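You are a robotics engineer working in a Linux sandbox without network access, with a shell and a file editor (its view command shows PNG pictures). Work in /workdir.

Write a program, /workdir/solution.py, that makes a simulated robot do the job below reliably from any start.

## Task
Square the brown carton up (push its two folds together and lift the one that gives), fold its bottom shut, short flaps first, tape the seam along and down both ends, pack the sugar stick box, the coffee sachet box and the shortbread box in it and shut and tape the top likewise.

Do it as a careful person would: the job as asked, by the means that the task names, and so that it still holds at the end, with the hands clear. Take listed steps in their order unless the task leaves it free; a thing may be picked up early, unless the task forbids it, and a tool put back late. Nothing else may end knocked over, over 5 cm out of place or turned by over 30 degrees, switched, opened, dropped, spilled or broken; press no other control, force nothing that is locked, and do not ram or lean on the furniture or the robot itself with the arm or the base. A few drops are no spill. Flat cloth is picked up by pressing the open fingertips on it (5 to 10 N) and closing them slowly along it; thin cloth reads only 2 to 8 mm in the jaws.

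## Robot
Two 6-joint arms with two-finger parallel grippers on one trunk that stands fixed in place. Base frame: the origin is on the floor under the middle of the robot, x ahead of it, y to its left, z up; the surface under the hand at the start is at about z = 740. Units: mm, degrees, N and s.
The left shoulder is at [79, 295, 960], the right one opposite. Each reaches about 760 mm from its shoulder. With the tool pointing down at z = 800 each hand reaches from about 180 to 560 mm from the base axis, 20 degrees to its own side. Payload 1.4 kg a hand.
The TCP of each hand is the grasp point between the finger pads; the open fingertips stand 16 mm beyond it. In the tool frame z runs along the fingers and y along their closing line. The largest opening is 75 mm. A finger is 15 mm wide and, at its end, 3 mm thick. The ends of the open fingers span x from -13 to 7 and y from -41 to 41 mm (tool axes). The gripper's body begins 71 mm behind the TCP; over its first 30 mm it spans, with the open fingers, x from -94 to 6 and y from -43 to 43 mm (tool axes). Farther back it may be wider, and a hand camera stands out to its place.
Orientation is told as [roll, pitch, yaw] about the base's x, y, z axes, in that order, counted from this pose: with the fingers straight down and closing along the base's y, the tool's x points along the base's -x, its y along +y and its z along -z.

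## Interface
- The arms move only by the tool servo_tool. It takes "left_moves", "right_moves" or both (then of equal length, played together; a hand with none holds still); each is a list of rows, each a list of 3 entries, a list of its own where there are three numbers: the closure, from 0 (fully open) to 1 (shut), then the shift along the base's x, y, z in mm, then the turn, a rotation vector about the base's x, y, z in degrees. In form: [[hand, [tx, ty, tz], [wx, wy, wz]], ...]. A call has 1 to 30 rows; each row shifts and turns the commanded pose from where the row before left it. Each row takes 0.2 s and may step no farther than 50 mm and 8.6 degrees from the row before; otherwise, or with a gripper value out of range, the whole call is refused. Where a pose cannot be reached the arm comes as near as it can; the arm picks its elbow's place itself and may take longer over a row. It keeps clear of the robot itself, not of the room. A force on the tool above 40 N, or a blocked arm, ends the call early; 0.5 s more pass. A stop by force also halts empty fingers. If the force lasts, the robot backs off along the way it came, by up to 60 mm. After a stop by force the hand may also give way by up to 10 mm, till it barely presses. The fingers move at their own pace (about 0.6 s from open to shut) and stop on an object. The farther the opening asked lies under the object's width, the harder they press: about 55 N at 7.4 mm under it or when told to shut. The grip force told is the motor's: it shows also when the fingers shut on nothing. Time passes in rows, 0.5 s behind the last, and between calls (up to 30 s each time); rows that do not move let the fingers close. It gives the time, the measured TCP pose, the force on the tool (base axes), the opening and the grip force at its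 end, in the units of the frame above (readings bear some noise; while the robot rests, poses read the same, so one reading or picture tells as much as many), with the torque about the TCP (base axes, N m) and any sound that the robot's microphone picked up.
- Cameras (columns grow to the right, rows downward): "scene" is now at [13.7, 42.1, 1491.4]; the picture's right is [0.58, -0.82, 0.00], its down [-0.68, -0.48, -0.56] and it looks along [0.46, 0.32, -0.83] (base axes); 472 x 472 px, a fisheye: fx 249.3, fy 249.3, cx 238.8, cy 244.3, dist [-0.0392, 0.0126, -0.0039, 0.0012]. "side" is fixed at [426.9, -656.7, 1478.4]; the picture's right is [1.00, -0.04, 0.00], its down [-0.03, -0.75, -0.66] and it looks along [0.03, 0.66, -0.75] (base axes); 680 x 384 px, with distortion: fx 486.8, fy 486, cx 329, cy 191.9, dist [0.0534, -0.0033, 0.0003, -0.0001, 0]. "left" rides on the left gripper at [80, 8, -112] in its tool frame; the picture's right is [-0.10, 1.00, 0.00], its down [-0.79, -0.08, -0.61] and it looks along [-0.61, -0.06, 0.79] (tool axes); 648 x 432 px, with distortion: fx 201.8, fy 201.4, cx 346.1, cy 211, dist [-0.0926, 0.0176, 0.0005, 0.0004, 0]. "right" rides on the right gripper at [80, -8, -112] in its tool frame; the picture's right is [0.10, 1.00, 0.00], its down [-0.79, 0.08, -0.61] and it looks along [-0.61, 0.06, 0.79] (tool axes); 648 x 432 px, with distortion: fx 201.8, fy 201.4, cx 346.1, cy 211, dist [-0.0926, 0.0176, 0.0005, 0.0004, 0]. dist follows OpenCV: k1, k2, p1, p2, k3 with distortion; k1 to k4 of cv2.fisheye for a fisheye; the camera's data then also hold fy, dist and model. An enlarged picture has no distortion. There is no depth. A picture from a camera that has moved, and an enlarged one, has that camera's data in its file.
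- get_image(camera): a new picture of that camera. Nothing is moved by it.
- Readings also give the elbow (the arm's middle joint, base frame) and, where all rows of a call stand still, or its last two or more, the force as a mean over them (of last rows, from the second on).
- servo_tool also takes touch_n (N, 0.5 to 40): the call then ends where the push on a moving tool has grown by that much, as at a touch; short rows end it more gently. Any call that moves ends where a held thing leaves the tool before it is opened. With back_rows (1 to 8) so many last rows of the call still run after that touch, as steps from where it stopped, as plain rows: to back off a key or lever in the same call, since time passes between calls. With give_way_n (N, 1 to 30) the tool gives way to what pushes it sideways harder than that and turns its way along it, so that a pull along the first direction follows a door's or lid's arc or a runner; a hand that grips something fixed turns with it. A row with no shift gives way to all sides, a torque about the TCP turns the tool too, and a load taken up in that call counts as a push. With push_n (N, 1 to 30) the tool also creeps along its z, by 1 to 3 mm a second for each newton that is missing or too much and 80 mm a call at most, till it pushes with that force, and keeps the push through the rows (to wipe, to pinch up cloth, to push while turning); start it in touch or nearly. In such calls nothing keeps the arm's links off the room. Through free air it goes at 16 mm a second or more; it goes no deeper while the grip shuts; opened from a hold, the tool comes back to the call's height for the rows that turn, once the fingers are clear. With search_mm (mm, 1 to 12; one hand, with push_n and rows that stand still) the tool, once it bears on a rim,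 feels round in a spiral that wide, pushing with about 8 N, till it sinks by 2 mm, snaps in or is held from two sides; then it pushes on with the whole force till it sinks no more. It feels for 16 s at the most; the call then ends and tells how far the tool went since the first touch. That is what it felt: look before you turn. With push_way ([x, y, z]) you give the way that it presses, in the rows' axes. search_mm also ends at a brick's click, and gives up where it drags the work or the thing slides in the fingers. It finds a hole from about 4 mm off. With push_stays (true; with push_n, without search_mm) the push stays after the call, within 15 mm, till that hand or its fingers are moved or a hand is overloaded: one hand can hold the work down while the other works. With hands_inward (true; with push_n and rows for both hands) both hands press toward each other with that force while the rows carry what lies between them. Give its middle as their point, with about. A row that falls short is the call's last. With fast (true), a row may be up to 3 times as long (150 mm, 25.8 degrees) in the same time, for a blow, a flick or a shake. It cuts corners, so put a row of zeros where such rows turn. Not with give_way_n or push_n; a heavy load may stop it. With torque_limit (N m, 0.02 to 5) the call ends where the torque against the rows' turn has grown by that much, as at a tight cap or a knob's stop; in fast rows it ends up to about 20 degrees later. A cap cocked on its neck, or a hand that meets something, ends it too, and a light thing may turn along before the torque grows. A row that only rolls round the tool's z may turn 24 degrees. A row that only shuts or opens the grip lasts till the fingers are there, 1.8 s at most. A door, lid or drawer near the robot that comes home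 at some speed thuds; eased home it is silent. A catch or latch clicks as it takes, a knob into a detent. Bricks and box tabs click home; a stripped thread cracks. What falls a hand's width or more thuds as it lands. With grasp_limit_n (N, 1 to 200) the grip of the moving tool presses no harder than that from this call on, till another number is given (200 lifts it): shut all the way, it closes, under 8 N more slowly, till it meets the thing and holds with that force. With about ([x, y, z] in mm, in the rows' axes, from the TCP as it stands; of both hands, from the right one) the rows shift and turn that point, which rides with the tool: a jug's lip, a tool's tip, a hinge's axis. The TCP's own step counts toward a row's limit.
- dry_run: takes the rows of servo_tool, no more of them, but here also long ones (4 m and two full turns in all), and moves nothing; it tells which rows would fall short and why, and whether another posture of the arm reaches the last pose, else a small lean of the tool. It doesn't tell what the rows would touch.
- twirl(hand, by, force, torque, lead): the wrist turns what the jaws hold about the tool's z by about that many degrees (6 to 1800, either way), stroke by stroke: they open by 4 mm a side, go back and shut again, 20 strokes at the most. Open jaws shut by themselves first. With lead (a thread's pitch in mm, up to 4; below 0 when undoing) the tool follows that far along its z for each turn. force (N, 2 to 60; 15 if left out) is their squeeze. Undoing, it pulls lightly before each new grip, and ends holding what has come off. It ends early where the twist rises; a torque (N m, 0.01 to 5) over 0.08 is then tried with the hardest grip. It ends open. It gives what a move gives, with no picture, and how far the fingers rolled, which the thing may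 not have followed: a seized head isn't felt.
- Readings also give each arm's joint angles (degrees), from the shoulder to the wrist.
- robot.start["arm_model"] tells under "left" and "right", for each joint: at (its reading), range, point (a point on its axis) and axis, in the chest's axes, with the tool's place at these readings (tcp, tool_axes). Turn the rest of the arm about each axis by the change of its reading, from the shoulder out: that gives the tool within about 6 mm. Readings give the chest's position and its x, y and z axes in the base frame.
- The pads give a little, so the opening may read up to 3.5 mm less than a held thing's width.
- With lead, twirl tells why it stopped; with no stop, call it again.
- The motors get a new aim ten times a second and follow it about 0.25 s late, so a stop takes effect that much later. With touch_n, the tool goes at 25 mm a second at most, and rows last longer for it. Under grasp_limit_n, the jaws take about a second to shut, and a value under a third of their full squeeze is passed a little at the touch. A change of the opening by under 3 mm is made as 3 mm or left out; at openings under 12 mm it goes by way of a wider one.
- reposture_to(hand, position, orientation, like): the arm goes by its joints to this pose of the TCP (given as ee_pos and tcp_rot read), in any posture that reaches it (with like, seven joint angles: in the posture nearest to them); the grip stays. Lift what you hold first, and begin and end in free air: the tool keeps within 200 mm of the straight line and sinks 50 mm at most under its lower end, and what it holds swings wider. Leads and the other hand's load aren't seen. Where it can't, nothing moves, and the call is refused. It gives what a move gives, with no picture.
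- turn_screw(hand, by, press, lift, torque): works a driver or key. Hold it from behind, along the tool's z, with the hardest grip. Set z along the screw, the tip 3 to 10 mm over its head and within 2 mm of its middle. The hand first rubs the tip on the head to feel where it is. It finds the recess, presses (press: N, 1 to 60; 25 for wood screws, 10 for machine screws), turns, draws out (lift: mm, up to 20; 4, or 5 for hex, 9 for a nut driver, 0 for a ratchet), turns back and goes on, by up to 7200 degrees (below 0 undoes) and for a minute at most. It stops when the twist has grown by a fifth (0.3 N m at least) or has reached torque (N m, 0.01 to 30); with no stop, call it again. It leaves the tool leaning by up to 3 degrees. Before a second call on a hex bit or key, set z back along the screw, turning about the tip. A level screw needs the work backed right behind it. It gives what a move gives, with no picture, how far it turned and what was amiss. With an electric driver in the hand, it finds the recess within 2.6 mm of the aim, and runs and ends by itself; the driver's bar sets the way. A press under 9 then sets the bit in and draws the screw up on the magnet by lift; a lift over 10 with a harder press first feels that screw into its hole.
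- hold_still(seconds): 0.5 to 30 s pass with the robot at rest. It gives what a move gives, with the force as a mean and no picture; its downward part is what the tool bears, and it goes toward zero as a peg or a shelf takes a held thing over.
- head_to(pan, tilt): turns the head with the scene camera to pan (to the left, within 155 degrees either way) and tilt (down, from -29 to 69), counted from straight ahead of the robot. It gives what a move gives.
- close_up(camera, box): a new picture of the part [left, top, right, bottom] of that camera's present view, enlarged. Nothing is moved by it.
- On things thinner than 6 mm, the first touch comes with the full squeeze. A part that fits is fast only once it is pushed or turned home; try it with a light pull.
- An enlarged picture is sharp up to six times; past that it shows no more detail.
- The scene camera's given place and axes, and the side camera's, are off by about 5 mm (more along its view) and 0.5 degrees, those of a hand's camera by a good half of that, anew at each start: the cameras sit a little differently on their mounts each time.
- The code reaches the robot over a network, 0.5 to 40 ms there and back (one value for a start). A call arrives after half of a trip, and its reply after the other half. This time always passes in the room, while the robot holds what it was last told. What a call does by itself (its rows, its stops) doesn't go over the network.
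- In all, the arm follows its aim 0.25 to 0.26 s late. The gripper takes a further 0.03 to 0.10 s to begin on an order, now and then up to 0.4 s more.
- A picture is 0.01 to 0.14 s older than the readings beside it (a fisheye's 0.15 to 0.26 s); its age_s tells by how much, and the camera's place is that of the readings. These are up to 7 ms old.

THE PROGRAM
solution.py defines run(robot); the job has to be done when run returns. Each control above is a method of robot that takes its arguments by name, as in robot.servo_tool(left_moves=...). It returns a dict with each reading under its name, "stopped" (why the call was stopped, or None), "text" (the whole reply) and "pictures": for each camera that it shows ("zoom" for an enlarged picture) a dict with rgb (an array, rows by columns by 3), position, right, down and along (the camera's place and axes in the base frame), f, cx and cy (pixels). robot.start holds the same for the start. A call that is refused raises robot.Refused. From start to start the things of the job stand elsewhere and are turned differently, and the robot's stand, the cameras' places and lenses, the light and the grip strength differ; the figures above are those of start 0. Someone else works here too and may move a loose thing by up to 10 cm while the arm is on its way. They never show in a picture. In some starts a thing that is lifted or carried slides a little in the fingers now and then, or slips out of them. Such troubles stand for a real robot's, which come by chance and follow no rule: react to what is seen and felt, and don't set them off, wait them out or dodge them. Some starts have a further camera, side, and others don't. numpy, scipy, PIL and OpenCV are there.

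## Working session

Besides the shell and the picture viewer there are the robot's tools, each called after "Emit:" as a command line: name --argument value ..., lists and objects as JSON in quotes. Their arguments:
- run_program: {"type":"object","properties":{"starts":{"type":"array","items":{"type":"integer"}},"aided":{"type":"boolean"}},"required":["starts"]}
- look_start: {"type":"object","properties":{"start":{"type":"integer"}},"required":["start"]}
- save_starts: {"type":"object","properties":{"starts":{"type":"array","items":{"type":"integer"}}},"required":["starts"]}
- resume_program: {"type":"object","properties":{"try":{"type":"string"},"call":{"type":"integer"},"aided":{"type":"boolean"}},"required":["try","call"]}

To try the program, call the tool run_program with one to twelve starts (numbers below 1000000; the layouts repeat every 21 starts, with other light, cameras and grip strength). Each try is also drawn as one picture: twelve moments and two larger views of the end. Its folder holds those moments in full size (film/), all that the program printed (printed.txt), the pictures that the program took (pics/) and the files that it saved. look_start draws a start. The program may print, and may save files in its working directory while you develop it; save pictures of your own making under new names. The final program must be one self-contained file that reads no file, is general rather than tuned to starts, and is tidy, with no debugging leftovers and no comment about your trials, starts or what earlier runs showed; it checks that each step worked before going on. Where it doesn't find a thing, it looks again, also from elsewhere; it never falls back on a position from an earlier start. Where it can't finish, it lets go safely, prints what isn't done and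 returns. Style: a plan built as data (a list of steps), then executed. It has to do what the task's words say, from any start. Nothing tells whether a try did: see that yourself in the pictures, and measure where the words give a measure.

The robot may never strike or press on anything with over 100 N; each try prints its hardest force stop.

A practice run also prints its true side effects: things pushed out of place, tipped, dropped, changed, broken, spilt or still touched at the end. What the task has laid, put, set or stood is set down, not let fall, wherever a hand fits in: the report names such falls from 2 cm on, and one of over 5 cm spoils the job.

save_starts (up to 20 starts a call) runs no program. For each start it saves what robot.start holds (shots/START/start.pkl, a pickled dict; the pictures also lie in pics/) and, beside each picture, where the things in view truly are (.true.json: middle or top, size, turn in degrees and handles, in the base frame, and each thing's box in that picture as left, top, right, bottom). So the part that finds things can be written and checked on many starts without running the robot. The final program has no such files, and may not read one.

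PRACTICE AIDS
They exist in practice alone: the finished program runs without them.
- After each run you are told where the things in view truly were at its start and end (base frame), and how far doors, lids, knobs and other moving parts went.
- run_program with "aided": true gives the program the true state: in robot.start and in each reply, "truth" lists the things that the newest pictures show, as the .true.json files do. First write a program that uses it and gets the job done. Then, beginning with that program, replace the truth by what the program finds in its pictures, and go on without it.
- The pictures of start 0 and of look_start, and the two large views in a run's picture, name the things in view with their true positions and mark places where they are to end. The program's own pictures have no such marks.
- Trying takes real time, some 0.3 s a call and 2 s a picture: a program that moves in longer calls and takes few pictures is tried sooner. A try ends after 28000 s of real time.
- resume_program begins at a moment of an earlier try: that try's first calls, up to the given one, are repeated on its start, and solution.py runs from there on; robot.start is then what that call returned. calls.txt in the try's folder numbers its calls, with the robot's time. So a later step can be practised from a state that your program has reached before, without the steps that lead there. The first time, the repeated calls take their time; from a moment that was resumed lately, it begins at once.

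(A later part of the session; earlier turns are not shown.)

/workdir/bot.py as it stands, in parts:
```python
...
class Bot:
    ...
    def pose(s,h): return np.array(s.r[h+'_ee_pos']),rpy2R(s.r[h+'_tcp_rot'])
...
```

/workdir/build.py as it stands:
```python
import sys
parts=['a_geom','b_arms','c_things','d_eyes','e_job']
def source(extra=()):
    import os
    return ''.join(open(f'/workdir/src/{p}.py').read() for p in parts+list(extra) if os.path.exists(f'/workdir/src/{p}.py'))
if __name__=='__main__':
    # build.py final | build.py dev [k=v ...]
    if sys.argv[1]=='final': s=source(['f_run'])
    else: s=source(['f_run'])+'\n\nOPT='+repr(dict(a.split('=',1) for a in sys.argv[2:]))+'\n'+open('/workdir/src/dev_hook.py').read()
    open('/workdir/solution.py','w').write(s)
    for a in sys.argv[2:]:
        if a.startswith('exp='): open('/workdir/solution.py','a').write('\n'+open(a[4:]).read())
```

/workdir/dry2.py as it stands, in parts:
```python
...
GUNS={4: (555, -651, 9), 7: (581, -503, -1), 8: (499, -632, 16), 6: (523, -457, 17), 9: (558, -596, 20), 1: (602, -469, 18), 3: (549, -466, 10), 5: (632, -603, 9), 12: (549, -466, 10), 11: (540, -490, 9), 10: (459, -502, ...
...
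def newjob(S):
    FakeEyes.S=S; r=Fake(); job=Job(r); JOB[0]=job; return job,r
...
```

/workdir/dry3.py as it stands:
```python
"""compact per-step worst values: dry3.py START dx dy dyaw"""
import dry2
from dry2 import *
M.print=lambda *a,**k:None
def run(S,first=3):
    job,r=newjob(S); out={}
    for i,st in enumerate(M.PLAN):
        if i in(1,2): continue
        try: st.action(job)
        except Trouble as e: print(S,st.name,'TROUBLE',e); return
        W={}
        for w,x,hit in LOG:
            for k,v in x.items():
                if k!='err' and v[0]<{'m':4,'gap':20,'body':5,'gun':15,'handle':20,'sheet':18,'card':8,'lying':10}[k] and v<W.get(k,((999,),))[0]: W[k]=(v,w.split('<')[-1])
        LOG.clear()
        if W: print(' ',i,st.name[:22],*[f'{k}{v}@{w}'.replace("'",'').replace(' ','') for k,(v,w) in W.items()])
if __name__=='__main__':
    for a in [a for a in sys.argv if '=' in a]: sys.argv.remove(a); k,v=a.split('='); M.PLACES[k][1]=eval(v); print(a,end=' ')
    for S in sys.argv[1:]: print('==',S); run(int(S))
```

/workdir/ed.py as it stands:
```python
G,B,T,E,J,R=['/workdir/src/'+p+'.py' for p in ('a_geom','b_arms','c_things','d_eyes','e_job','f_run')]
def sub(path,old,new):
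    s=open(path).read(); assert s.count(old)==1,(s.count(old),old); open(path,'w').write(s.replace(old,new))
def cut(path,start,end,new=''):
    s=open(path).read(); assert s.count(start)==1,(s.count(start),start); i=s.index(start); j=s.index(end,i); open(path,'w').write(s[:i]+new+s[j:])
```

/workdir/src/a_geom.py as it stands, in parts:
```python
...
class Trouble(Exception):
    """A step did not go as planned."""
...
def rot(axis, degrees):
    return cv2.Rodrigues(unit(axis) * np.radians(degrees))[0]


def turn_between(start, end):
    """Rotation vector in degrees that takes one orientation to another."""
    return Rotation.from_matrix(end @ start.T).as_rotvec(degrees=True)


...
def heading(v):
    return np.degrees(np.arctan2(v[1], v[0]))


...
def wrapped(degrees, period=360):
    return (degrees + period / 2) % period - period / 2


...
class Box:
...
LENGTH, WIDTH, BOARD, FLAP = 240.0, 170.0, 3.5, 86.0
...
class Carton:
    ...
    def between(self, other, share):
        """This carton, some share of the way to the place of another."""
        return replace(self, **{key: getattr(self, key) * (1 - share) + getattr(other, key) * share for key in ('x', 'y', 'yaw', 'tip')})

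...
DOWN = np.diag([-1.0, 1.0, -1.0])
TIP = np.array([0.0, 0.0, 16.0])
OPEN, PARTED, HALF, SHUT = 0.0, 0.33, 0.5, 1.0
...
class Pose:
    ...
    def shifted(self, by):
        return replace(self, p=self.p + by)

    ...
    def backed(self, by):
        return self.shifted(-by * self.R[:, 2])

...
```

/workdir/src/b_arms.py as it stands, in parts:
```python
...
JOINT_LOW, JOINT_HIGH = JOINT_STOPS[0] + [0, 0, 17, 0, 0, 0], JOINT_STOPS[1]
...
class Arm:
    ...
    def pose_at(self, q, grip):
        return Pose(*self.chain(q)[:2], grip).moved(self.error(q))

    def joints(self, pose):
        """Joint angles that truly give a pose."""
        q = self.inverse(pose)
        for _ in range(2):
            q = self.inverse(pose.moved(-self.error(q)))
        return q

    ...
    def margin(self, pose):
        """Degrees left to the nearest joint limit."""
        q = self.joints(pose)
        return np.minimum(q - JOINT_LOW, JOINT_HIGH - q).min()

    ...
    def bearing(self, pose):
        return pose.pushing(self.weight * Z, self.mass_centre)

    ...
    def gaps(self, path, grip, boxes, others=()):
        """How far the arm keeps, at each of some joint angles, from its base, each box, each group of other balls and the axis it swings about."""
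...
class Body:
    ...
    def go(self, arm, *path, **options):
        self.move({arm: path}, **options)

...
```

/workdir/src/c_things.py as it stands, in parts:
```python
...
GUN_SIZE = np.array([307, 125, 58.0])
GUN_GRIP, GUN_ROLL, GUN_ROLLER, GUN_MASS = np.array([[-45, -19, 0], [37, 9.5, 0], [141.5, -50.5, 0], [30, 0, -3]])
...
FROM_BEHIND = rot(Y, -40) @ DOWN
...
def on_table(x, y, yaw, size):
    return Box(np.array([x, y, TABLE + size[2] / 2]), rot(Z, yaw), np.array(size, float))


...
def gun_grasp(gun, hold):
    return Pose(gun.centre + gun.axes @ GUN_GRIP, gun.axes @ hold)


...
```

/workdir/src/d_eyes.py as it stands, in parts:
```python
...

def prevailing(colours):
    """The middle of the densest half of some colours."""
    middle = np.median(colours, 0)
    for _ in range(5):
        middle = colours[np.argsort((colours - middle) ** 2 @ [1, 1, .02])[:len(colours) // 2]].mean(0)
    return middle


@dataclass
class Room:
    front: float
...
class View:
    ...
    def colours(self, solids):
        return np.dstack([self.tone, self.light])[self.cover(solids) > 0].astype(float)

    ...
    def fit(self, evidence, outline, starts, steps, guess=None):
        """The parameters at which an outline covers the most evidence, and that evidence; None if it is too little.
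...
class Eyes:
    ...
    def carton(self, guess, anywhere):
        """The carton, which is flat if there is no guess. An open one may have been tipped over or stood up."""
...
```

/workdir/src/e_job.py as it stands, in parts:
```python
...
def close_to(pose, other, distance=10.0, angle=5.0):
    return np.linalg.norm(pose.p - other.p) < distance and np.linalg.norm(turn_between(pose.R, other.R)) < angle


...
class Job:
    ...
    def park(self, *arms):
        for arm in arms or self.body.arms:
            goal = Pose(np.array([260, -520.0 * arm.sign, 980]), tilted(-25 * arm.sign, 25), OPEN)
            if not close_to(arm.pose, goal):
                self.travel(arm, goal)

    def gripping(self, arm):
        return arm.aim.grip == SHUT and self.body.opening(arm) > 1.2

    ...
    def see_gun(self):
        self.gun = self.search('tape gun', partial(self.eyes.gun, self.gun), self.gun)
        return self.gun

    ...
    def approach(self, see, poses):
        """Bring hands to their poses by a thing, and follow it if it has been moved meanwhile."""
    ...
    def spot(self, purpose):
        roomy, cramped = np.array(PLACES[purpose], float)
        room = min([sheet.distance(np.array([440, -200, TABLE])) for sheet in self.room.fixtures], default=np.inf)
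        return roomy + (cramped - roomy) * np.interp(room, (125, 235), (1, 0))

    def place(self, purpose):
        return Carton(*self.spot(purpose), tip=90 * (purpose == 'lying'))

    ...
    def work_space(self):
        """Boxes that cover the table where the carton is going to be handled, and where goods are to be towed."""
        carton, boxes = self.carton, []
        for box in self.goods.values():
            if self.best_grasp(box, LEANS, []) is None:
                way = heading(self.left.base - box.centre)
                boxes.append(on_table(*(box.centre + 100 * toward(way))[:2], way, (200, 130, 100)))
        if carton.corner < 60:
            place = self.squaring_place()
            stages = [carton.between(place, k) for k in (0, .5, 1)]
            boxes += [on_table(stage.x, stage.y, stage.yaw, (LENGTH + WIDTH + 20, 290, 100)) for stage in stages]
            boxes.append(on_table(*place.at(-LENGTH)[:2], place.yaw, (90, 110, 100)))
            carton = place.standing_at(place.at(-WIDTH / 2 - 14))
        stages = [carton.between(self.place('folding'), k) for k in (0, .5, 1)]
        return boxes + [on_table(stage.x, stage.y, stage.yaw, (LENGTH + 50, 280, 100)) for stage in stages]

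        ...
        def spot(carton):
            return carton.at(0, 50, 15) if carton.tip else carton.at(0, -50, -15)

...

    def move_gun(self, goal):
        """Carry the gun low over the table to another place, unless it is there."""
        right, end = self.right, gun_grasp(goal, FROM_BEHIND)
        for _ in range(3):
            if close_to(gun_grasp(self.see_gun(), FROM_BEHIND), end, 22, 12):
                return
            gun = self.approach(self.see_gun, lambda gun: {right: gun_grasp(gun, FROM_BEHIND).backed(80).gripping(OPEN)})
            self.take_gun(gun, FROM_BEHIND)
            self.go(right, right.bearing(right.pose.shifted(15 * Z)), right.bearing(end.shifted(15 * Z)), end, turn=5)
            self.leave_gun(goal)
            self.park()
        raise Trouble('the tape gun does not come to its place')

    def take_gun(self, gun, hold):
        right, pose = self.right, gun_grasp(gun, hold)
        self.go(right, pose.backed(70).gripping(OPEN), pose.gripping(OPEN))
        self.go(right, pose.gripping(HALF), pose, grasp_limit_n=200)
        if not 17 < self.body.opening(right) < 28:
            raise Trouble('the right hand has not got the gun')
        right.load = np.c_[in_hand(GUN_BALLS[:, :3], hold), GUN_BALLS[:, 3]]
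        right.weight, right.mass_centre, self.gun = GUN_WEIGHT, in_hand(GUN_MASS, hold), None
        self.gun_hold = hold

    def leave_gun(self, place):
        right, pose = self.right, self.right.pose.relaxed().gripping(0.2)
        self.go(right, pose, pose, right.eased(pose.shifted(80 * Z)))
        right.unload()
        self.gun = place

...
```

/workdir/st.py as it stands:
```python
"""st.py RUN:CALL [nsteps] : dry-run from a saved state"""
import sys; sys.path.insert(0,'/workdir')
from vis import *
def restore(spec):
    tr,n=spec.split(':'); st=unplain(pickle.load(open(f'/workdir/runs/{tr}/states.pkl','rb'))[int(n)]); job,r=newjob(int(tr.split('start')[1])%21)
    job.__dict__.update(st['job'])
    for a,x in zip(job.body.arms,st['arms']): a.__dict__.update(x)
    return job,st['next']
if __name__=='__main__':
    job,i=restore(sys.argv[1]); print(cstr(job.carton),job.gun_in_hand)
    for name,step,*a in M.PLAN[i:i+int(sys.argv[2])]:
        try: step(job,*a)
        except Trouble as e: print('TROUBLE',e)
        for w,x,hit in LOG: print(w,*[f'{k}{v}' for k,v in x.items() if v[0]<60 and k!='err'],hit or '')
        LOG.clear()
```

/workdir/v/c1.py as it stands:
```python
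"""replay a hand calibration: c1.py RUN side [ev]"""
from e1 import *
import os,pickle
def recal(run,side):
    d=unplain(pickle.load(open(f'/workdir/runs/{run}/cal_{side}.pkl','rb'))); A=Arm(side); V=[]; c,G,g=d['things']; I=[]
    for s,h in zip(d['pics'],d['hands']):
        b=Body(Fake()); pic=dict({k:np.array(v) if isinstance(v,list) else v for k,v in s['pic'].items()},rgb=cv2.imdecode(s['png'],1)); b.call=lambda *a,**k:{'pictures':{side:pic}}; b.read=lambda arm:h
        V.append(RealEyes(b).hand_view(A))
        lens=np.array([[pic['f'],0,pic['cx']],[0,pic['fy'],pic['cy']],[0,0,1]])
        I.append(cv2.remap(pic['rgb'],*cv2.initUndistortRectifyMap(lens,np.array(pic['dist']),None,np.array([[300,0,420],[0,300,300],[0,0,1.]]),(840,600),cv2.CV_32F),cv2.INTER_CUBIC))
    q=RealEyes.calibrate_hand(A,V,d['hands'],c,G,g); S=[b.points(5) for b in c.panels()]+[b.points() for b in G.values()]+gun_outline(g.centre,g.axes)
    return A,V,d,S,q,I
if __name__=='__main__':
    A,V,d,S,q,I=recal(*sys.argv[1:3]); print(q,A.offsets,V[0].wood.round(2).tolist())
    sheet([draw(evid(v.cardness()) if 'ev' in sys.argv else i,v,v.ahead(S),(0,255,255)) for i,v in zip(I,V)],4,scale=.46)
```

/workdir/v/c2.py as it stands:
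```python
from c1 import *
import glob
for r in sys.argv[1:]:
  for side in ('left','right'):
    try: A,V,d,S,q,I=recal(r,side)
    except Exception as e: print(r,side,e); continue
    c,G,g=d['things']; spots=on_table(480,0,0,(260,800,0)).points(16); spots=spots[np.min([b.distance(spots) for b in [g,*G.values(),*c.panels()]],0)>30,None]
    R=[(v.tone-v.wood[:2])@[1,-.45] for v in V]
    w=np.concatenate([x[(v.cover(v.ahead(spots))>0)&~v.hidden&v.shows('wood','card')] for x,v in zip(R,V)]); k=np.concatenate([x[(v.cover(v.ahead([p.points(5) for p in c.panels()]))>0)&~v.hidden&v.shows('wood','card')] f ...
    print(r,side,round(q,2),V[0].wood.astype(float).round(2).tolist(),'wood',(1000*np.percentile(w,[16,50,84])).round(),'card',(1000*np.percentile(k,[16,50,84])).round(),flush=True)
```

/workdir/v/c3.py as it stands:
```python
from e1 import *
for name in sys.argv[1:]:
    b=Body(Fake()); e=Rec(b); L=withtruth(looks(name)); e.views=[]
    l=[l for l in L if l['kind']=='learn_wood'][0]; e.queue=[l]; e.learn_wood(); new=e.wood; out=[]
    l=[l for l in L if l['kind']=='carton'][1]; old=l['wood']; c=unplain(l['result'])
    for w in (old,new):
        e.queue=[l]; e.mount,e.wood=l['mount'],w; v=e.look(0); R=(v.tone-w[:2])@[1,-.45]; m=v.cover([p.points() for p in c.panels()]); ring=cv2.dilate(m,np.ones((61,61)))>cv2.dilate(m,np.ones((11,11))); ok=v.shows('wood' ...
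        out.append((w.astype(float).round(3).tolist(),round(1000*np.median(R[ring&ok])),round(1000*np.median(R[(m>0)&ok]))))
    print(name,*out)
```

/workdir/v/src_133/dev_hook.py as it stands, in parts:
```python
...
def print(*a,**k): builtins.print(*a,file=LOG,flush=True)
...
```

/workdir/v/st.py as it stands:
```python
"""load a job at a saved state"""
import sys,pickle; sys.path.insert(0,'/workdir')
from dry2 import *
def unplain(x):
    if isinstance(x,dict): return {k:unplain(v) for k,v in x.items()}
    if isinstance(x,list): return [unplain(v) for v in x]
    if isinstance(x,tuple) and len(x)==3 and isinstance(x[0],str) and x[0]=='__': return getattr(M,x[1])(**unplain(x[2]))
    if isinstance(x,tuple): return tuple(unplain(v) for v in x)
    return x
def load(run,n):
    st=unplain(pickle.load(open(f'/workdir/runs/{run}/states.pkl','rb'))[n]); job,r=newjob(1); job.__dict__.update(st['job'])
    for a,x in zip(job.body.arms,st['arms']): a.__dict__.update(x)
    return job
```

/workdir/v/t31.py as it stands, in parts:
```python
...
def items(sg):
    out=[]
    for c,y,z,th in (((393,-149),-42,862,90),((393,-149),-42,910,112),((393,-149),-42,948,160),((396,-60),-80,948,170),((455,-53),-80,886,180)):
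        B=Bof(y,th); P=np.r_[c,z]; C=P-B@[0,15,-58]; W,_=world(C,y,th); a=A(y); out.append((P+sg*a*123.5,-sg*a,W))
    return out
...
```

```bash
cd /workdir; cat > /tmp/p.py <<'EOF'
from ed import *
cut(E,"def prevailing(colours):","@dataclass\nclass Room",'''def prevailing(colours):
    """The mean tone of the densest half of some colours, and their median light."""
    middle = np.median(colours, 0)
    for _ in range(5):
        middle[:2] = colours[np.argsort((colours - middle) ** 2 @ [1, 1, .02])[:len(colours) // 2], :2].mean(0)
    return middle


''')
EOF
python3 /tmp/p.py; cd v; (python3 c2.py 138_start28 138_start37   > /tmp/a.txt 2>&1 &); python3 c2.py 133_start12 133_start19; sleep 5; cat /tmp/a.txt; python3 c3.py 138_start28 134_start26 134_start27 133_start12 133_start20; sed -n 1,200p ../runs/138_start32/log.txt | grep -A12 "^18 " | cut -c1-170; grep -E "^(3[789][0-9]) " ../runs/138_start32/track.txt | awk -F'|' '{print $1,$3}' | cut -c1-150 | sed -n '8,28p'
```

```text
133_start12 left 0.86 [0.22, 0.36, 4.71] wood [-8. -2. 10.] card [25. 31. 37.]
133_start12 right 0.89 [0.11, 0.28, 4.81] wood [-5.  2. 20.] card [29. 35. 42.]
133_start19 left 0.9 [0.12, 0.28, 4.93] wood [-5. -0.  7.] card [32. 37. 42.]
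133_start19 right 0.9 [0.14, 0.29, 4.85] wood [-9. -0. 10.] card [30. 39. 48.]
138_start28 left 0.94 [0.16, 0.28, 4.86] wood [-7.  0.  9.] card [30. 36. 42.]
138_start28 right 0.89 [0.14, 0.27, 4.77] wood [-7.  1. 14.] card [28. 37. 46.]
138_start37 left 0.92 [0.17, 0.28, 4.81] wood [-7. -1.  7.] card [31. 39. 46.]
138_start37 right 0.94 [0.16, 0.26, 4.93] wood [-4.  1.  7.] card [36. 41. 46.]
138_start28 ([0.153, 0.287, 4.881], -3, 35) ([0.148, 0.284, 4.881], 1, 38)
134_start26 ([0.18, 0.325, 4.874], 4, 40) ([0.178, 0.314, 4.874], 2, 38)
134_start27 ([0.183, 0.293, 4.659], -3, 35) ([0.171, 0.275, 4.659], 1, 39)
133_start12 ([0.152, 0.328, 4.88], -3, 33) ([0.143, 0.316, 4.88], 0, 36)
133_start20 ([0.138, 0.244, 4.994], -4, 33) ([0.138, 0.252, 4.994], -1, 36)
18 #361 t=750 stand the carton top up: (430,-38) yaw -35 roll -9 dz 16   
   inside sugar stick box 0.0
   see 379 goods  sug moved [ 27.6 -19.3]
FAILED pack the sugar stick box: the sugar stick box is out of reach | 395 (442,-46) yaw -42 
Could not pack the sugar stick box: the sugar stick box is out of reach.
   inside sugar stick box 0.0
   see 417 goods  sug moved [-38.6   7.1]
   inside sugar stick box 0.91
19 #438 t=887 pack the sugar stick box: (458,-67) yaw -43  [ 43.6  36.  -27.8] yaw -0 tilt 0 
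   inside coffee sachet box 0.0
   inside coffee sachet box 0.46
20 #462 t=933 pack the coffee sachet box: (456,-68) yaw -42  [ 47.3 -38.8 -25.8] yaw -1 tilt 0 
   inside shortbread box 0.0
377 servo set_box_down<put_box<tidy_goods   red[457,-429,769]56 sug[366,131,758]43 cof[540,99,760]-46 sho[533,239,757]-163 
378 servo travel<travel<park   red[457,-429,769]56 sug[366,131,758]43 cof[540,99,760]-46 sho[533,239,757]-163 
379 close look<look<goods   red[457,-429,769]56 sug[366,131,758]43 cof[540,99,760]-46 sho[533,239,757]-163 
380 close look<look<goods   red[457,-429,769]56 sug[366,131,758]43 cof[540,99,760]-46 sho[533,239,757]-163 
381 servo travel<travel<approach   red[457,-429,769]56 sug[366,131,758]43 cof[540,99,760]-46 sho[533,239,757]-163 
382 close look<look<goods   red[457,-429,769]56? sug[366,131,758]43 cof[540,99,760]-46 sho[533,239,757]-163 
383 servo take_box<tidy_goods<pack   red[457,-429,769]56? sug[366,131,758]43 cof[540,99,760]-46 sho[533,239,757]-163 
384 close look<look<goods   red[457,-429,769]56? sug[366,131,758]43 cof[540,99,760]-46 sho[533,239,757]-163 
385 servo take_box<tidy_goods<pack   red[457,-429,769]56? sug[366,131,758]43 cof[540,99,760]-46 sho[533,239,757]-163 
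386 servo take_box<tidy_goods<pack   red[457,-429,769]56? sug[366,131,758]43 cof[539,98,760]-46 sho[533,239,757]-163 
387 servo take_box<tidy_goods<pack   red[457,-429,769]56? sug[366,131,758]43 cof[540,98,826]-46 sho[533,239,757]-163 
388 servo travel<travel<put_box   red[457,-429,769]56? sug[366,131,758]43 cof[585,94,831]-46 sho[533,239,757]-163 
389 servo settle<set_box_down<put_box   red[457,-429,769]56? sug[366,131,758]43 cof[588,94,811]-46 sho[533,239,757]-163 
390 servo settle<set_box_down<put_box   red[457,-429,769]56? sug[366,131,758]43 cof[589,97,803]-46 sho[533,239,757]-163 
391 servo set_box_down<put_box<tidy_goods   red[457,-429,769]56? sug[366,131,758]43 cof[588,98,760]-46 sho[533,239,757]-163 
392 servo set_box_down<put_box<tidy_goods   red[457,-429,769]56? sug[366,131,758]43 cof[588,98,760]-46 sho[533,239,757]-163 
393 servo travel<travel<park   red[457,-429,769]56 sug[366,131,758]43 cof[588,98,760]-46 sho[533,239,757]-163 
394 close look<look<goods   red[457,-429,769]56 sug[366,131,758]43 cof[588,98,760]-46 sho[533,239,757]-163 
395 close look<look<goods   red[457,-429,769]56 sug[366,131,758]43 cof[588,98,760]-46 sho[533,239,757]-163 
396 get_i post_mortem   red[457,-429,769]56 sug[366,131,758]43 cof[588,98,760]-46 sho[533,239,757]-163 
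397 close post_mortem   red[457,-429,769]56 sug[366,131,758]43 cof[588,98,760]-46 sho[533,239,757]-163 
```

```bash
cd /workdir; awk -F'|' '$1+0>=336 && $1+0<=378 {print $1,$2,$3,$4}' runs/138_start32/track.txt | sed 's/travel<travel</</;s/look<look<//;s/red\[[^ ]* //;s/  */ /g' | cut -c1-200; grep "room" runs/138_start32/log.txt
```

```text
336 servo <park (438,-94) yaw -37 l90 r90 f90 b90 sug[342,131,758]-89 cof[540,99,760]-46 sho[533,239,757]-163 l[261,522,978]75 r[264,-521,981]75
337 close carton (438,-94) yaw -37 l90 r90 f90 b90? sug[342,131,758]-89 cof[540,99,760]-46 sho[533,239,757]-163 l[261,522,978]75 r[264,-521,981]75
338 close carton (438,-94) yaw -37 l90 r90 f90 b90? sug[342,131,758]-89 cof[540,99,760]-46 sho[533,239,757]-163 l[261,522,978]75 r[264,-521,981]75
339 servo <approach (438,-94) yaw -37 l90 r90 f90 b90 sug[342,131,758]-89 cof[540,99,760]-46 sho[533,239,757]-163 l[291,13,889]0 r[264,-520,981]75
340 servo <approach (438,-94) yaw -37 l90 r90 f90 b90 sug[342,131,758]-89 cof[540,99,760]-46 sho[533,239,757]-163 l[268,-28,872]0 r[264,-520,981]75
341 servo <approach (438,-94) yaw -37 l90 r90 f90 b90 sug[342,131,758]-89 cof[540,99,760]-46 sho[533,239,757]-163 l[269,-27,872]0 r[543,-248,869]0
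342 close carton (438,-94) yaw -37 l90 r90 f90 b90 sug[342,131,758]-89 cof[540,99,760]-46 sho[533,239,757]-163 l[269,-27,872]0 r[543,-248,869]0
343 servo together<lay_down (440,-96) yaw -36 l90 r90 f90 b90 sug[342,131,758]-89 cof[540,99,760]-46 sho[533,239,757]-163 l[308,-51,880]0 r[505,-218,868]0
344 servo together<lay_down (451,-88) yaw -46 tip -88 dz 22 l90 r90 f90 b90 sug[342,131,758]-89 cof[540,99,760]-46 sho[533,239,757]-163 l[357,10,919]0 r[517,-197,917]0
345 servo together<lay_down (462,-80) yaw -46 tip -90 l90 r90 f90 b90 sug[342,131,758]-89 cof[540,99,760]-46 sho[533,239,757]-163 l[368,18,892]0 r[530,-188,890]0
346 servo together<lay_down (462,-80) yaw -46 tip -90 l90 r90 f90 b90 sug[342,131,758]-89 cof[540,99,760]-46 sho[533,239,757]-163 l[342,51,894]0 r[562,-229,899]0
347 servo <park (462,-80) yaw -46 tip 90 sug[342,131,758]-89 cof[540,99,760]-46 sho[533,239,757]-163 l[261,519,978]74 r[562,-229,899]0
348 servo <park (462,-80) yaw -46 tip 90 sug[342,131,758]-89 cof[540,99,760]-46 sho[533,239,757]-163 l[261,519,979]74 r[267,-524,982]75
349 close carton (462,-80) yaw -46 tip 90 ? sug[342,131,758]-89 cof[540,99,760]-46 sho[533,239,757]-163 l[261,519,979]74 r[267,-524,982]75
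350 close carton (462,-80) yaw -46 tip 90 ? sug[342,131,758]-89 cof[540,99,760]-46 sho[533,239,757]-163 l[261,519,979]74 r[267,-524,982]75
351 close carton (462,-80) yaw -46 tip 90 ? sug[342,131,758]-89 cof[540,99,760]-46 sho[533,239,757]-163 l[261,519,979]74 r[267,-524,982]75
352 servo <approach (462,-80) yaw -46 tip 90 sug[342,131,758]-89 cof[540,99,760]-46 sho[533,239,757]-163 l[474,-17,1167]74 r[266,-524,981]75
353 servo <approach (462,-80) yaw -46 tip 90 sug[342,131,758]-89 cof[540,99,760]-46 sho[533,239,757]-163 l[281,-129,913]74 r[266,-524,981]75
354 close carton (462,-80) yaw -46 tip 90 sug[342,131,758]-89 cof[540,99,760]-46 sho[533,239,757]-163 l[281,-129,913]74 r[266,-524,981]75
355 servo take_flap<take_handle<stand_up (462,-80) yaw -46 tip 90 sug[342,131,758]-89 cof[540,99,760]-46 sho[533,239,757]-163 l[354,-136,916]74 r[266,-524,981]75
356 servo shut_on_flap<take_flap<take_handle (462,-80) yaw -46 tip 90 sug[342,131,758]-89 cof[540,99,760]-46 sho[533,239,757]-163 l[353,-137,915]3 r[266,-524,981]75
357 servo stand_up (410,-43) yaw -43 tip 3 roll -2 dz 24 b-2 sug[342,131,758]-89 cof[540,99,760]-46 sho[533,239,757]-163 l[462,24,943]2 r[266,-524,981]75
358 servo stand_up (414,-44) yaw -42 tip 2 roll -5 dz 21 sug[342,131,758]-89 cof[540,99,760]-46 sho[533,239,757]-163 l[469,21,935]2 r[266,-524,981]75
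359 servo leave_flap<stand_up (430,-38) yaw -35 roll -9 dz 18 sug[342,131,758]-89 cof[540,99,760]-46 sho[533,239,757]-163 l[417,62,960]34 r[266,-524,981]75
360 servo <park (430,-38) yaw -35 roll -9 dz 16 sug[342,131,758]-89 cof[540,99,760]-46 sho[533,239,757]-163 l[262,520,977]75 r[266,-524,981]75
361 close carton (430,-38) yaw -35 roll -9 dz 16 ? sug[342,131,758]-89 cof[540,99,760]-46 sho[533,239,757]-163 l[262,520,977]75 r[266,-524,981]75
362 close carton (430,-38) yaw -35 roll -9 dz 16 ? sug[342,131,758]-89 cof[540,99,760]-46 sho[533,239,757]-163 l[262,520,977]75 r[266,-524,981]75
363 close shows_inside (430,-38) yaw -35 roll -9 dz 16 ? sug[342,131,758]-89 cof[540,99,760]-46 sho[533,239,757]-163 l[262,520,977]75 r[266,-524,981]75
364 close goods (430,-38) yaw -35 roll -9 dz 16 ? sug[342,131,758]-89 cof[540,99,760]-46 sho[533,239,757]-163 l[262,520,977]75 r[266,-524,981]75
365 close goods (430,-38) yaw -35 roll -9 dz 16 ? sug[342,131,758]-89 cof[540,99,760]-46 sho[533,239,757]-163 l[262,520,977]75 r[266,-524,981]75
366 servo <approach (430,-38) yaw -35 roll -9 dz 17 sug[342,131,758]-89 cof[540,99,760]-46 sho[533,239,757]-163 l[343,140,843]75 r[266,-524,981]75
367 close goods (430,-38) yaw -35 roll -9 dz 17 sug[342,131,758]-89 cof[540,99,760]-46 sho[533,239,757]-163 l[343,140,843]75 r[266,-524,981]75
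368 servo take_box<tidy_goods<pack (430,-38) yaw -35 roll -9 dz 17 sug[342,131,758]-89 cof[540,99,760]-46 sho[533,239,757]-163 l[343,140,813]75 r[266,-524,981]75
369 close goods (430,-38) yaw -35 roll -9 dz 17 sug[342,131,758]-89 cof[540,99,760]-46 sho[533,239,757]-163 l[343,140,813]75 r[266,-524,981]75
370 servo take_box<tidy_goods<pack (430,-38) yaw -35 roll -9 dz 17 sug[342,131,758]-89 cof[540,99,760]-46 sho[533,239,757]-163 l[343,140,771]75 r[266,-524,981]75
371 servo take_box<tidy_goods<pack (431,-38) yaw -36 roll -9 dz 17 sug[347,132,758]-90 cof[540,99,760]-46 sho[533,239,757]-163 l[340,139,770]52 r[266,-524,981]75
372 servo take_box<tidy_goods<pack (446,-50) yaw -35 roll -23 dz 42 sug[345,133,820]-90 cof[540,99,760]-46 sho[533,239,757]-163 l[341,140,835]52 r[266,-524,981]75
373 servo <put_box (446,-45) yaw -39 tip -31 dz -18 sug[294,364,916]45 cof[540,99,760]-46 sho[533,239,757]-163 l[278,359,928]52 r[266,-524,981]75
374 servo <put_box (440,-37) yaw -39 sug[349,149,830]44 cof[540,99,760]-46 sho[533,239,757]-163 l[336,147,841]52 r[266,-524,981]75
375 servo settle<set_box_down<put_box (440,-37) yaw -39 sug[349,147,806]44 cof[540,99,760]-46 sho[533,239,757]-163 l[336,144,817]52 r[266,-524,981]75
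376 servo set_box_down<put_box<tidy_goods (440,-38) yaw -39 l5 sug[365,131,780]44 cof[540,99,760]-46 sho[533,239,757]-163 l[350,127,786]52 r[266,-524,981]75
377 servo set_box_down<put_box<tidy_goods (442,-46) yaw -42 sug[366,131,758]43 cof[540,99,760]-46 sho[533,239,757]-163 l[331,146,809]65 r[266,-524,981]75
378 servo <park (442,-46) yaw -42 sug[366,131,758]43 cof[540,99,760]-46 sho[533,239,757]-163 l[257,519,976]75 r[266,-524,981]75
   see 10 room 240.0 502.0 [(array([ 885.9, -138.8]), np.int64(420))]
```

```bash
cd /workdir; cat > /tmp/p.py <<'EOF'
from ed import *
sub(J,"""        stages = [carton.between(self.place('folding'), k) for k in (0, .5, 1)]
        return boxes + [on_table""","""        if carton.tip or not carton.floored:
            boxes.append(on_table(*self.spot('packing'), (LENGTH + 90, 280, 100)))
        stages = [carton.between(self.place('folding'), k) for k in (0, .5, 1)]
        return boxes + [on_table""")
EOF
python3 /tmp/p.py; python3 build.py dev; (python3 dry3.py 0 1 2 3 4 5 6 7 8 9 10 > /tmp/a.txt 2>&1 &); timeout 560 python3 dry3.py 11 12 13 14 15 16 17 18 19 20 > /tmp/b.txt 2>&1; sleep 15; grep -E "==|TROUBLE|Error|set the goods|pack" /tmp/a.txt /tmp/b.txt | cut -c12-150
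```

```text
== 11
== 12
== 13
== 14
14 lay the tape gun ready TROUBLE the right hand cannot reach [ 558. -688.  830.]
== 15
== 16
== 17
== 18
== 19
== 20
```

```bash
cd /workdir; sleep 30; cat /tmp/a.txt /tmp/b.txt | cut -c1-170 | head -90; sed -n 1,80p dry2.py
```

```text
== 11
    carry sugar stick box [342. 131.] -> [325. 150.] 45
    carry coffee sachet box [489.  90.] -> [525. 100.] -45
  23 fold the left top flap gap(18,rail,wrist)@fold_left_flap:1798
== 12
    carry shortbread box [629. 278.] -> [575. 325.] -45
  23 fold the left top flap gap(18,rail,wrist)@fold_left_flap:1798
== 13
  23 fold the left top flap gap(18,rail,wrist)@fold_left_flap:1798
== 14
    carry coffee sachet box [550.  93.] -> [415. 225.] -90
    drag shortbread box [672. 132.] -> [559.1 228.2]
    drag sugar stick box [ 718. -134.] -> [625.1  43.7]
    carry sugar stick box [625.1  43.7] -> [565. 100.] -45
14 lay the tape gun ready TROUBLE the right hand cannot reach [ 558. -688.  830.]
== 15
    carry sugar stick box [386. 101.] -> [445. 175.] 0
    carry shortbread box [605. 224.] -> [595. 225.] 0
  23 fold the left top flap gap(18,rail,wrist)@fold_left_flap:1798
== 16
    carry sugar stick box [340. 111.] -> [395. 175.] 0
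    carry coffee sachet box [509.  90.] -> [495. 250.] -45
    carry shortbread box [620. 212.] -> [570. 150.] 45
  23 fold the left top flap gap(18,rail,wrist)@fold_left_flap:1798
== 17
  27 take the tape gun to t sheet(17,right)@lift_gun:1913
== 18
    carry sugar stick box [338. 159.] -> [305. 175.] -90
    carry shortbread box [595.  96.] -> [580. 100.] -45
  23 fold the left top flap gap(18,rail,wrist)@fold_left_flap:1798
== 19
    carry sugar stick box [308.  67.] -> [315. 150.] 45
    carry coffee sachet box [484. 119.] -> [490. 150.] -45
  23 fold the left top flap gap(18,rail,wrist)@fold_left_flap:1798
== 20
    carry sugar stick box [393. 172.] -> [395. 175.] 0
    carry shortbread box [675. 168.] -> [595. 250.] 0
  23 fold the left top flap gap(18,rail,wrist)@fold_left_flap:1798
"""offline run of the plan with a fake robot and perfect eyes"""
import sys,json,glob,types,warnings; sys.path.insert(0,'/workdir'); warnings.simplefilter('ignore')
import build,numpy as np
from scipy.spatial import cKDTree
import geo
M=types.ModuleType('sol'); sys.modules['sol']=M; exec(compile(build.source(),'sol','exec'),M.__dict__); globals().update({k:v for k,v in M.__dict__.items() if not k.startswith('__')})
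np.set_printoptions(precision=1,suppress=True,linewidth=200)
EDGE=dict(enumerate([(250,735),(260,520),(200,600),(245,530),(295,440),(330,530),(240,600),(210,620),(340,470),(205,500),(265,550),(225,520),(300,520),(205,600),(340,540),(270,500),(270,500),(200,520),(230,600),(215,600),(270,460)]))
SHEET=dict(enumerate([(752,-93,7),(731,-120,8),(725,-31,2),(801,-100,0),(773,-264,0),(854,-290,-2),(750,2,12),(702,-40,-10),(763,-284,8),(771,-163,2),(695,-166,6),(736,-113,-8),(795,-100,0),(681,-148,1),(851,-219,12),(771,-132,3),(665,-91,4),(561,-203,-6),(749,-178,2),(707,-278,0),(768,-215,10)]))
GUNS={4: (555, -651, 9), 7: (581, -503, -1), 8: (499, -632, 16), 6: (523, -457, 17), 9: (558, -596, 20), 1: (602, -469, 18), 3: (549, -466, 10), 5: (632, -603, 9), 12: (549, -466, 10), 11: (540, -490, 9), 10: (459, -502, -10), 14: (624, -615, 37), 13: (449, -516, 10), 15: (613, -579, -1), 16: (453, -605, 5), 17: (528, -543, 3), 18: (619, -524, 4), 19: (474, -510, 14), 20: (537, -660, -12), 0: (614, -422, 4), 2: (427, -492, 31)}
def truth(s):
    T={}
    for f in glob.glob(f'/workdir/shots/{s}/pics/*.true.json'):
        for t in json.load(open(f))['things']: T[t['name']]=t
    return T
def flat_truth(T):
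    if 'brown carton left wall' in T and 'brown carton right wall' in T:
        l,r=[np.array(T['brown carton '+k+' wall']['centre']) for k in ('left','right')]; c=(l+r)/2
        return Carton(c[0],c[1],heading(r-l),90.,2.)
    for side,u in (('front',-85),('left',-120),('right',120),('back',85)):
        for end,t in (('bottom',-92),('top',92)):
            k=f'brown carton {side} {end} flap'
            if k in T:
                yaw=wrapped(heading(T[k]['axis'])+90,180)-90; c=np.array(T[k]['centre'])-u*toward(yaw)-t*toward(yaw+90); return Carton(c[0],c[1],yaw,90.,2.)
class FakeEyes:
    S=1
    def __init__(s,body): s.T=truth(s.S)
    def room(s): return types.SimpleNamespace(front=EDGE[s.S][0],left=EDGE[s.S][1],fixtures=[easel(*SHEET[s.S],170)])
    def carton(s,g,any):
        if g: return g
        return flat_truth(s.T)
    def goods(s,g,c,any): return {k:g[k] or on_table(*s.T[k]['centre'][:2],s.T[k]['yaw'],GOODS[k]) for k in g}
    def gun(s,g,any): return g or on_table(*GUNS[s.S],GUN_SIZE)
    def bare_top(s,c): return 0
    def bare_end(s,c,a): return 0
    def shows_inside(s,c,n): return n not in JOB[0].goods
    def roller(s,h,p,a,c): return p,a
    def __getattr__(s,n): return lambda *a,**k: True
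RealEyes=M.Eyes; M.Eyes=FakeEyes
def gap(L,R):
    A=geo.hand('left',L.p,L.R,75*(1-L.grip)); B=geo.hand('right',R.p,R.R,75*(1-R.grip)); fat=lambda k:16 if k in('wrist','fore') else 0
    if np.linalg.norm(L.p-R.p)>520: return (99,)
    return min((round(cKDTree(P).query(Q)[0].min()-fat(k)-fat(m)),k,m) for k,P in A.items() for m,Q in B.items())
class Fake:
    class Refused(Exception): pass
    def __init__(s):
        s.t=0; s.start={'text':'','stopped':None,'pictures':{}}
        for h,p in (('left',[330,220,1000]),('right',[270,-60,960])): s.start.update({h+'_joint angles':[0]*7,h+'_ee_pos':p,h+'_tcp_rot':[0,0,0],h+'_grip_width':75})
    def servo_tool(s,**k):
        s.t+=.5+.2*max(len(k.get(h+'_moves',[])) for h in ('left','right')); return dict(s.start,text='heard: rip, snap')
    def hold_still(s,seconds): s.t+=seconds; return s.start
    def reposture_to(s,**k): return s.start
import os
LOG=[]; CHECK=True; FING='FING' in os.environ
_move=Body.move
def line():
    f=sys._getframe(2); out=[]
    while f:
        if f.f_code.co_filename=='sol' and f.f_code.co_name not in('go','move','travel'): out.append(f'{f.f_code.co_name}:{f.f_lineno}')
        f=f.f_back
    return '<'.join(out[:2])
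def move(s,paths,**k):
    job=JOB[0]; where=line(); cur={a:a.pose for a in s.arms}; aim={a:a.aim for a in s.arms}; worst={'m':(99,),'gap':(99,),'body':(99,),'err':(0,),'gun':(99,),'handle':(99,),'sheet':(99,),'card':(99,),'lying':(99,)}; hit={}
    for i in range(max(map(len,paths.values()))):
        for a,p in paths.items():
            q=p[min(i,len(p)-1)]; m=a.margin(q); worst['m']=min(worst['m'],(round(m),a.side,i,'q%d'%np.argmin(np.minimum(a.joints(q)-JOINT_LOW,JOINT_HIGH-a.joints(q)))))
            pass
            prev=aim[a]; cur[a]=q; aim[a]=a.command(q); worst['err']=max(worst['err'],(round(np.linalg.norm(aim[a].p-q.p)),a.side))
            mid=Pose((prev.p+aim[a].p)/2,turned(turn_between(prev.R,aim[a].R)/2)@prev.R)
            worst['m']=min(worst['m'],(round(a.margin(aim[a])),a.side,i,'cmd'),(round(a.margin(mid)),a.side,i,'mid'))
            worst['body']=min(worst['body'],(round(min(geo.body(a.side,x.p,x.R) for x in (q,aim[a]))),a.side))
            if job.room:
                B=a.balls(a.nearest(q),q.grip); worst['sheet']=min(worst['sheet'],(round((job.room.fixtures[0].distance(B[:,:3])-B[:,3]).min()),a.side))
                if job.gun and 'gun' not in where: worst['lying']=min(worst['lying'],(round((cKDTree(job.gun.centre+GUN_BALLS[:,:3]@job.gun.axes.T).query(B[:,:3])[0]-30-B[:,3]).min()),a.side),(round(min(b.distance(np.concatenate(gun_outline(job.gun.centre,job.gun.axes))).min() for b in job.carton.panels())),'carton'))
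                if job.carton: worst['card']=min(worst['card'],(round(min(job.room.fixtures[0].distance(b.points()).min() for b in job.carton.panels())),))
            if CHECK and job.carton and not (s.opening(a)<6 and q.grip==1 and s.holding.get(a)):
                Hn=geo.hand(a.side,q.p,q.R,75*(1-q.grip))
                for j,b in enumerate(job.carton.panels()):
                    for nm,P in Hn.items():
                        d=b.distance(P).min()
```

```bash
cd /workdir; cat /tmp/a.txt | cut -c1-120 | grep -v "gap(18"; cat > v/g2.py <<'EOF'
from st import *
job,r=newjob(1); R=job.right
for S,g in sorted(GUNS.items()):
    gun=on_table(*g,GUN_SIZE); out=[]
    for tilt in (40,25,55):
        p=gun_grasp(gun,rot(Y,-tilt)@DOWN); out.append([round(R.margin(x)) for x in (p,p.backed(40),p.backed(80),p.shifted(15*Z),p.shifted(60*Z))])
    if min(out[0])<15: print(S,g,out)
EOF
cd v; python3 g2.py; cd ..; grep -h "red" runs/134_start35/track.txt | head -3 | cut -c1-200;  grep -E "move_gun" runs/134_start35/track.txt | cut -c1-60,100-260 | head -12
```

```text
== 0
    carry coffee sachet box [395. 153.] -> [475. 175.] -45
== 1
== 2
    carry coffee sachet box [410. 192.] -> [425. 200.] -45
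== 3
    carry sugar stick box [438. 166.] -> [445. 175.] 0
    carry shortbread box [648. 229.] -> [595. 225.] -45
== 4
    carry sugar stick box [353.  84.] -> [395. 200.] 0
    carry shortbread box [474.  52.] -> [545. 100.] -45
== 5
    carry sugar stick box [483. 202.] -> [480. 225.] 0
    drag shortbread box [615.  42.] -> [553.4 119.8]
    carry shortbread box [553.4 119.8] -> [555. 325.] 0
    drag coffee sachet box [754. 114.] -> [632.4 203.4]
    carry coffee sachet box [632.4 203.4] -> [580. 125.] 0
  8 lay the tape gun ready m(-10,right,0,q2)@lay_gun_ready:1753
  31 put the tape gun back m(-10,right,1,q2)@put_gun_back:1756
== 6
  19 pack the sugar stick b body(2,left)@put_in:1517
== 7
    carry coffee sachet box [484. 147.] -> [510. 175.] 0
    drag shortbread box [641. 289.] -> [584.5 340.5]
== 8
    carry coffee sachet box [521.  38.] -> [565. 275.] -45
    carry shortbread box [616. 170.] -> [590. 400.] 0
== 9
    carry sugar stick box [351. 130.] -> [330. 150.] 45
    carry coffee sachet box [514.  32.] -> [505. 200.] 0
    drag shortbread box [654.  10.] -> [507.1  58.6]
    carry shortbread box [507.1  58.6] -> [580. 275.] -45
== 10
4 (555, -651, 9) [[17, 24, 28, 17, 11], [-32, -27, -25, -34, -41], [38, 42, 40, 37, 36]]
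5 (632, -603, 9) [[-7, 11, 20, -10, -22], [-61, -53, -48, -62, -69], [29, 39, 46, 29, 28]]
14 (624, -615, 37) [[-95, -95, -97, -96, -102], [-111, -111, -114, -112, -119], [-83, -84, -89, -83, -87]]
3 servo travel<travel<park | (496,-254) yaw -95 tip 90 al 2  | red[624,-615,769]37 sug[718,-134,758]-38 cof[550,93,760]-94 sho[672,132,757]129 | l[260,520,981]75 r[260,-520,979]75
4 repos stay<anchor<travel | (496,-254) yaw -95 tip 90 al 2  | red[624,-615,769]37 sug[718,-134,758]-38 cof[550,93,760]-94 sho[672,132,757]129 | l[260,520,981]75 r[260,-520,979]75
5 head_ face<survey | (496,-254) yaw -95 tip 90 al 2  | red[624,-615,769]37 sug[718,-134,758]-38 cof[550,93,760]-94 sho[672,132,757]129 | l[260,520,981]75 r[260,-520,979]75
853 servo take_gun<move_gun<lay_gun_ready | (452,-84) yaw -458]0 cof[410,198,760]-89 sho[563,179,757]-180 | l[261,519,980]75 r[588,-643,771]75
854 servo take_gun<move_gun<lay_gun_ready | (452,-84) yaw -458]0 cof[410,198,760]-89 sho[563,179,757]-180 | l[261,519,980]75 r[592,-646,780]22
855 servo move_gun<lay_gun_ready | (452,-84) yaw -42 ? | red410,198,760]-89 sho[563,179,757]-180 | l[261,519,980]75 r[484,-475,780]22
856 servo leave_gun<move_gun<lay_gun_ready | (452,-84) yaw -758]0 cof[410,198,760]-89 sho[563,179,757]-180 | l[261,519,980]75 r[474,-468,845]60
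1272 servo take_gun<move_gun<put_gun_back | (442,-84) yaw -3 sug[511,-80,765]-34 cof[468,-144,767]-34 sho[468,-139,804]147 | l[264,519,981]75 r[485,-476,772]75
1273 servo take_gun<move_gun<put_gun_back | (442,-84) yaw -3 sug[511,-80,765]-34 cof[468,-144,767]-34 sho[468,-139,804]147 | l[264,519,981]75 r[484,-476,772]22
1274 servo move_gun<put_gun_back | (442,-84) yaw -35 l90 r90-80,765]-34 cof[468,-144,767]-34 sho[468,-139,804]147 | l[264,519,981]75 r[591,-644,780]22
1275 servo leave_gun<move_gun<put_gun_back | (442,-84) yaw -30 sug[511,-80,765]-34 cof[468,-144,767]-34 sho[468,-139,804]147 | l[264,519,981]75 r[600,-652,842]60
```

```bash
cd /workdir/v; cat > g2.py <<'EOF'
from st import *
job,r=newjob(1); R=job.right
for S in (14,5):
  gun=on_table(*GUNS[S],GUN_SIZE)
  for tilt in (40,50,60):
    for roll in (0,8):
      out=[]
      for off in (0,8,12,16,20,25):
        p=gun_grasp(gun,rot(Z,-off)@rot(X,-roll)@rot(Y,-tilt)@DOWN); out.append((off,[round(R.margin(x)) for x in (p,p.backed(80),p.shifted(15*Z))]))
      print(S,tilt,roll,str(out).replace(' ',''),round(R.gaps([R.joints(p)],OPEN,[])[0,2]))
EOF
python3 g2.py
```

```text
14 40 0 [(0,[-95,-97,-96]),(8,[-77,-72,-78]),(12,[-69,-60,-70]),(16,[-61,-48,-62]),(20,[-54,-37,-55]),(25,[-45,-24,-46])] 128
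14 40 8 [(0,[-64,-57,-65]),(8,[-48,-33,-49]),(12,[-41,-22,-42]),(16,[-35,-1,-36]),(20,[-29,10,-30]),(25,[-22,19,-23])] 31
14 50 0 [(0,[-86,-90,-87]),(8,[-62,-56,-63]),(12,[-51,-40,-51]),(16,[-40,-24,-41]),(20,[-31,3,-31]),(25,[-20,19,-20])] 25
14 50 8 [(0,[-57,-53,-58]),(8,[-35,-21,-36]),(12,[-25,7,-26]),(16,[-11,19,-13]),(20,[4,28,4]),(25,[13,36,13])] 10
14 60 0 [(0,[-79,-88,-80]),(8,[-48,-44,-48]),(12,[-34,-23,-34]),(16,[-21,9,-21]),(20,[2,23,2]),(25,[15,35,15])] -7
14 60 8 [(0,[-53,-55,-53]),(8,[-25,-2,-25]),(12,[-1,18,-1]),(16,[11,29,12]),(20,[19,38,20]),(25,[26,43,27])] -6
5 40 0 [(0,[-7,20,-10]),(8,[8,30,7]),(12,[12,34,12]),(16,[16,37,15]),(20,[18,40,18]),(25,[21,43,20])] 14
5 40 8 [(0,[17,37,16]),(8,[22,42,21]),(12,[23,44,23]),(16,[25,46,24]),(20,[25,47,25]),(25,[26,48,25])] 9
5 50 0 [(0,[22,40,22]),(8,[30,49,30]),(12,[33,53,33]),(16,[36,56,35]),(20,[38,59,37]),(25,[40,61,39])] 15
5 50 8 [(0,[33,51,32]),(8,[38,58,38]),(12,[40,60,39]),(16,[41,62,41]),(20,[42,64,42]),(25,[43,65,43])] 10
5 60 0 [(0,[35,43,36]),(8,[43,50,43]),(12,[45,54,46]),(16,[48,58,48]),(20,[50,63,50]),(25,[52,61,52])] -7
5 60 8 [(0,[43,47,43]),(8,[48,55,48]),(12,[50,59,50]),(16,[52,62,52]),(20,[53,59,53]),(25,[54,57,54])] -6
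```

```bash
cd /workdir/v; cat > g2.py <<'EOF'
from st import *
job,r=newjob(1); R=job.right
def cost(pose):
    def miss(q):
        near = R.pose_at(q, pose.grip)
        return np.r_[near.p - pose.p + (near.R - pose.R) @ TIP, 1.5 * turn_between(pose.R, near.R)]
    q=R.joints(pose); fit = least_squares(miss, np.clip(q, JOINT_LOW + 4, JOINT_HIGH - 4), bounds=(JOINT_LOW + 3, JOINT_HIGH - 3), max_nfev=20)
    return f"{np.linalg.norm(fit.fun):.0f} {(fit.fun[:3]@gun.axes).round()} {(fit.fun[3:]@gun.axes/1.5).round()} g{R.gaps([fit.x],OPEN,[])[0,2]:.0f}".replace('.','')
gun=on_table(*GUNS[14],GUN_SIZE)
for tilt,off in ((40,0),(40,15),(48,0),(48,10),(48,15),(48,20)):
    p=gun_grasp(gun,rot(Z,-off)@rot(Y,-tilt)@DOWN); print(tilt,off,*[cost(x) for x in (p,p.backed(80))],sep=' | ')
EOF
python3 g2.py; grep -n "FROM_BEHIND" ../src/*.py | cut -c1-200
```

```text
40 | 0 | 26 [-1  8 -0] [-14  -4  -8] g4 | 26 [-0  8 -1] [-14  -4  -8] g65
40 | 15 | 17 [-1  5 -0] [-9 -3 -5] g8 | 12 [-0  4 -1] [-7 -2 -4] g70
48 | 0 | 23 [-1  7 -0] [-11  -4  -9] g7 | 23 [ 0  7 -1] [-11  -3  -9] g60
48 | 10 | 15 [-1  5 -0] [-8 -2 -6] g10 | 12 [-0  4 -0] [-6 -1 -5] g64
48 | 15 | 12 [-1  4 -0] [-6 -2 -4] g11 | 7 [-0  2 -0] [-3 -1 -2] g66
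48 | 20 | 8 [-0  3 -0] [-4 -1 -3] g12 | 2 [-0  0 -0] [-1 -0 -1] g68
../src/c_things.py:12:FROM_BEHIND = rot(Y, -40) @ DOWN
../src/e_job.py:671:        right, end = self.right, gun_grasp(goal, FROM_BEHIND)
../src/e_job.py:673:            if close_to(gun_grasp(self.see_gun(), FROM_BEHIND), end, 22, 12):
../src/e_job.py:675:            gun = self.approach(self.see_gun, lambda gun: {right: gun_grasp(gun, FROM_BEHIND).backed(80).gripping(OPEN)})
../src/e_job.py:676:            self.take_gun(gun, FROM_BEHIND)
```

```bash
cd /workdir; cat > /tmp/p.py <<'EOF'
from ed import *
sub(T,"FROM_BEHIND = rot(Y, -40) @ DOWN","FROM_BEHIND = rot(Y, -47) @ DOWN")
cut(J,"    def move_gun(self, goal):","    def take_gun(self",'''    def within_reach(self, gun):
        """The gun, turned a little about its grip if the right hand needs that; the shutting jaws turn it so."""
        grip = gun_grasp(gun, FROM_BEHIND).p
        for turn in np.linspace(0, np.clip(wrapped(heading(grip - self.right.base) - heading(gun.axes[:, 0])), -15, 15), 4):
            axes = rot(Z, turn) @ gun.axes
            place = Box(grip - axes @ GUN_GRIP, axes, gun.size)
            if self.right.margin(gun_grasp(place, FROM_BEHIND)) > 6:
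                break
        return place

    def move_gun(self, place):
        """Carry the gun low over the table to a place, unless it is there."""
        right, goal, grasp = self.right, self.within_reach(place), partial(gun_grasp, hold=FROM_BEHIND)
        for _ in range(3):
            gun = self.see_gun()
            if any(close_to(grasp(gun), grasp(spot), 22, 12) for spot in (place, goal)):
                return
            gun = self.approach(self.see_gun, lambda gun: {right: grasp(self.within_reach(gun)).backed(80).gripping(OPEN)})
            self.take_gun(self.within_reach(gun), FROM_BEHIND)
            self.go(right, *[right.bearing(pose.shifted(15 * Z)) for pose in (right.pose, grasp(goal))], grasp(goal), turn=5)
            self.leave_gun(goal)
            self.park()
        raise Trouble('the tape gun does not come to its place')

''')
EOF
python3 /tmp/p.py; python3 build.py dev; (python3 dry3.py 0 2 5 14 17  > /tmp/a.txt 2>&1 &); timeout 560 python3 dry3.py 4 13 16 20 10 > /tmp/b.txt 2>&1; sleep 25; cat /tmp/a.txt /tmp/b.txt | grep -v "gap(18\|carry\|drag" | cut -c1-150
```

```text
== 4
== 13
== 16
== 20
== 10
```

```bash
cd /workdir; sleep 45; cat /tmp/a.txt | grep -v "gap(18\|carry\|drag" | cut -c1-150; cp -r src v/src_142
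```

```text
== 0
== 2
== 5
== 14
  8 lay the tape gun ready m(-50,right,0,q2)@lay_gun_ready:1764
  31 put the tape gun back m(-50,right,1,q2)@put_gun_back:1767
== 17
  27 take the tape gun to t sheet(17,right)@lift_gun:1924
```

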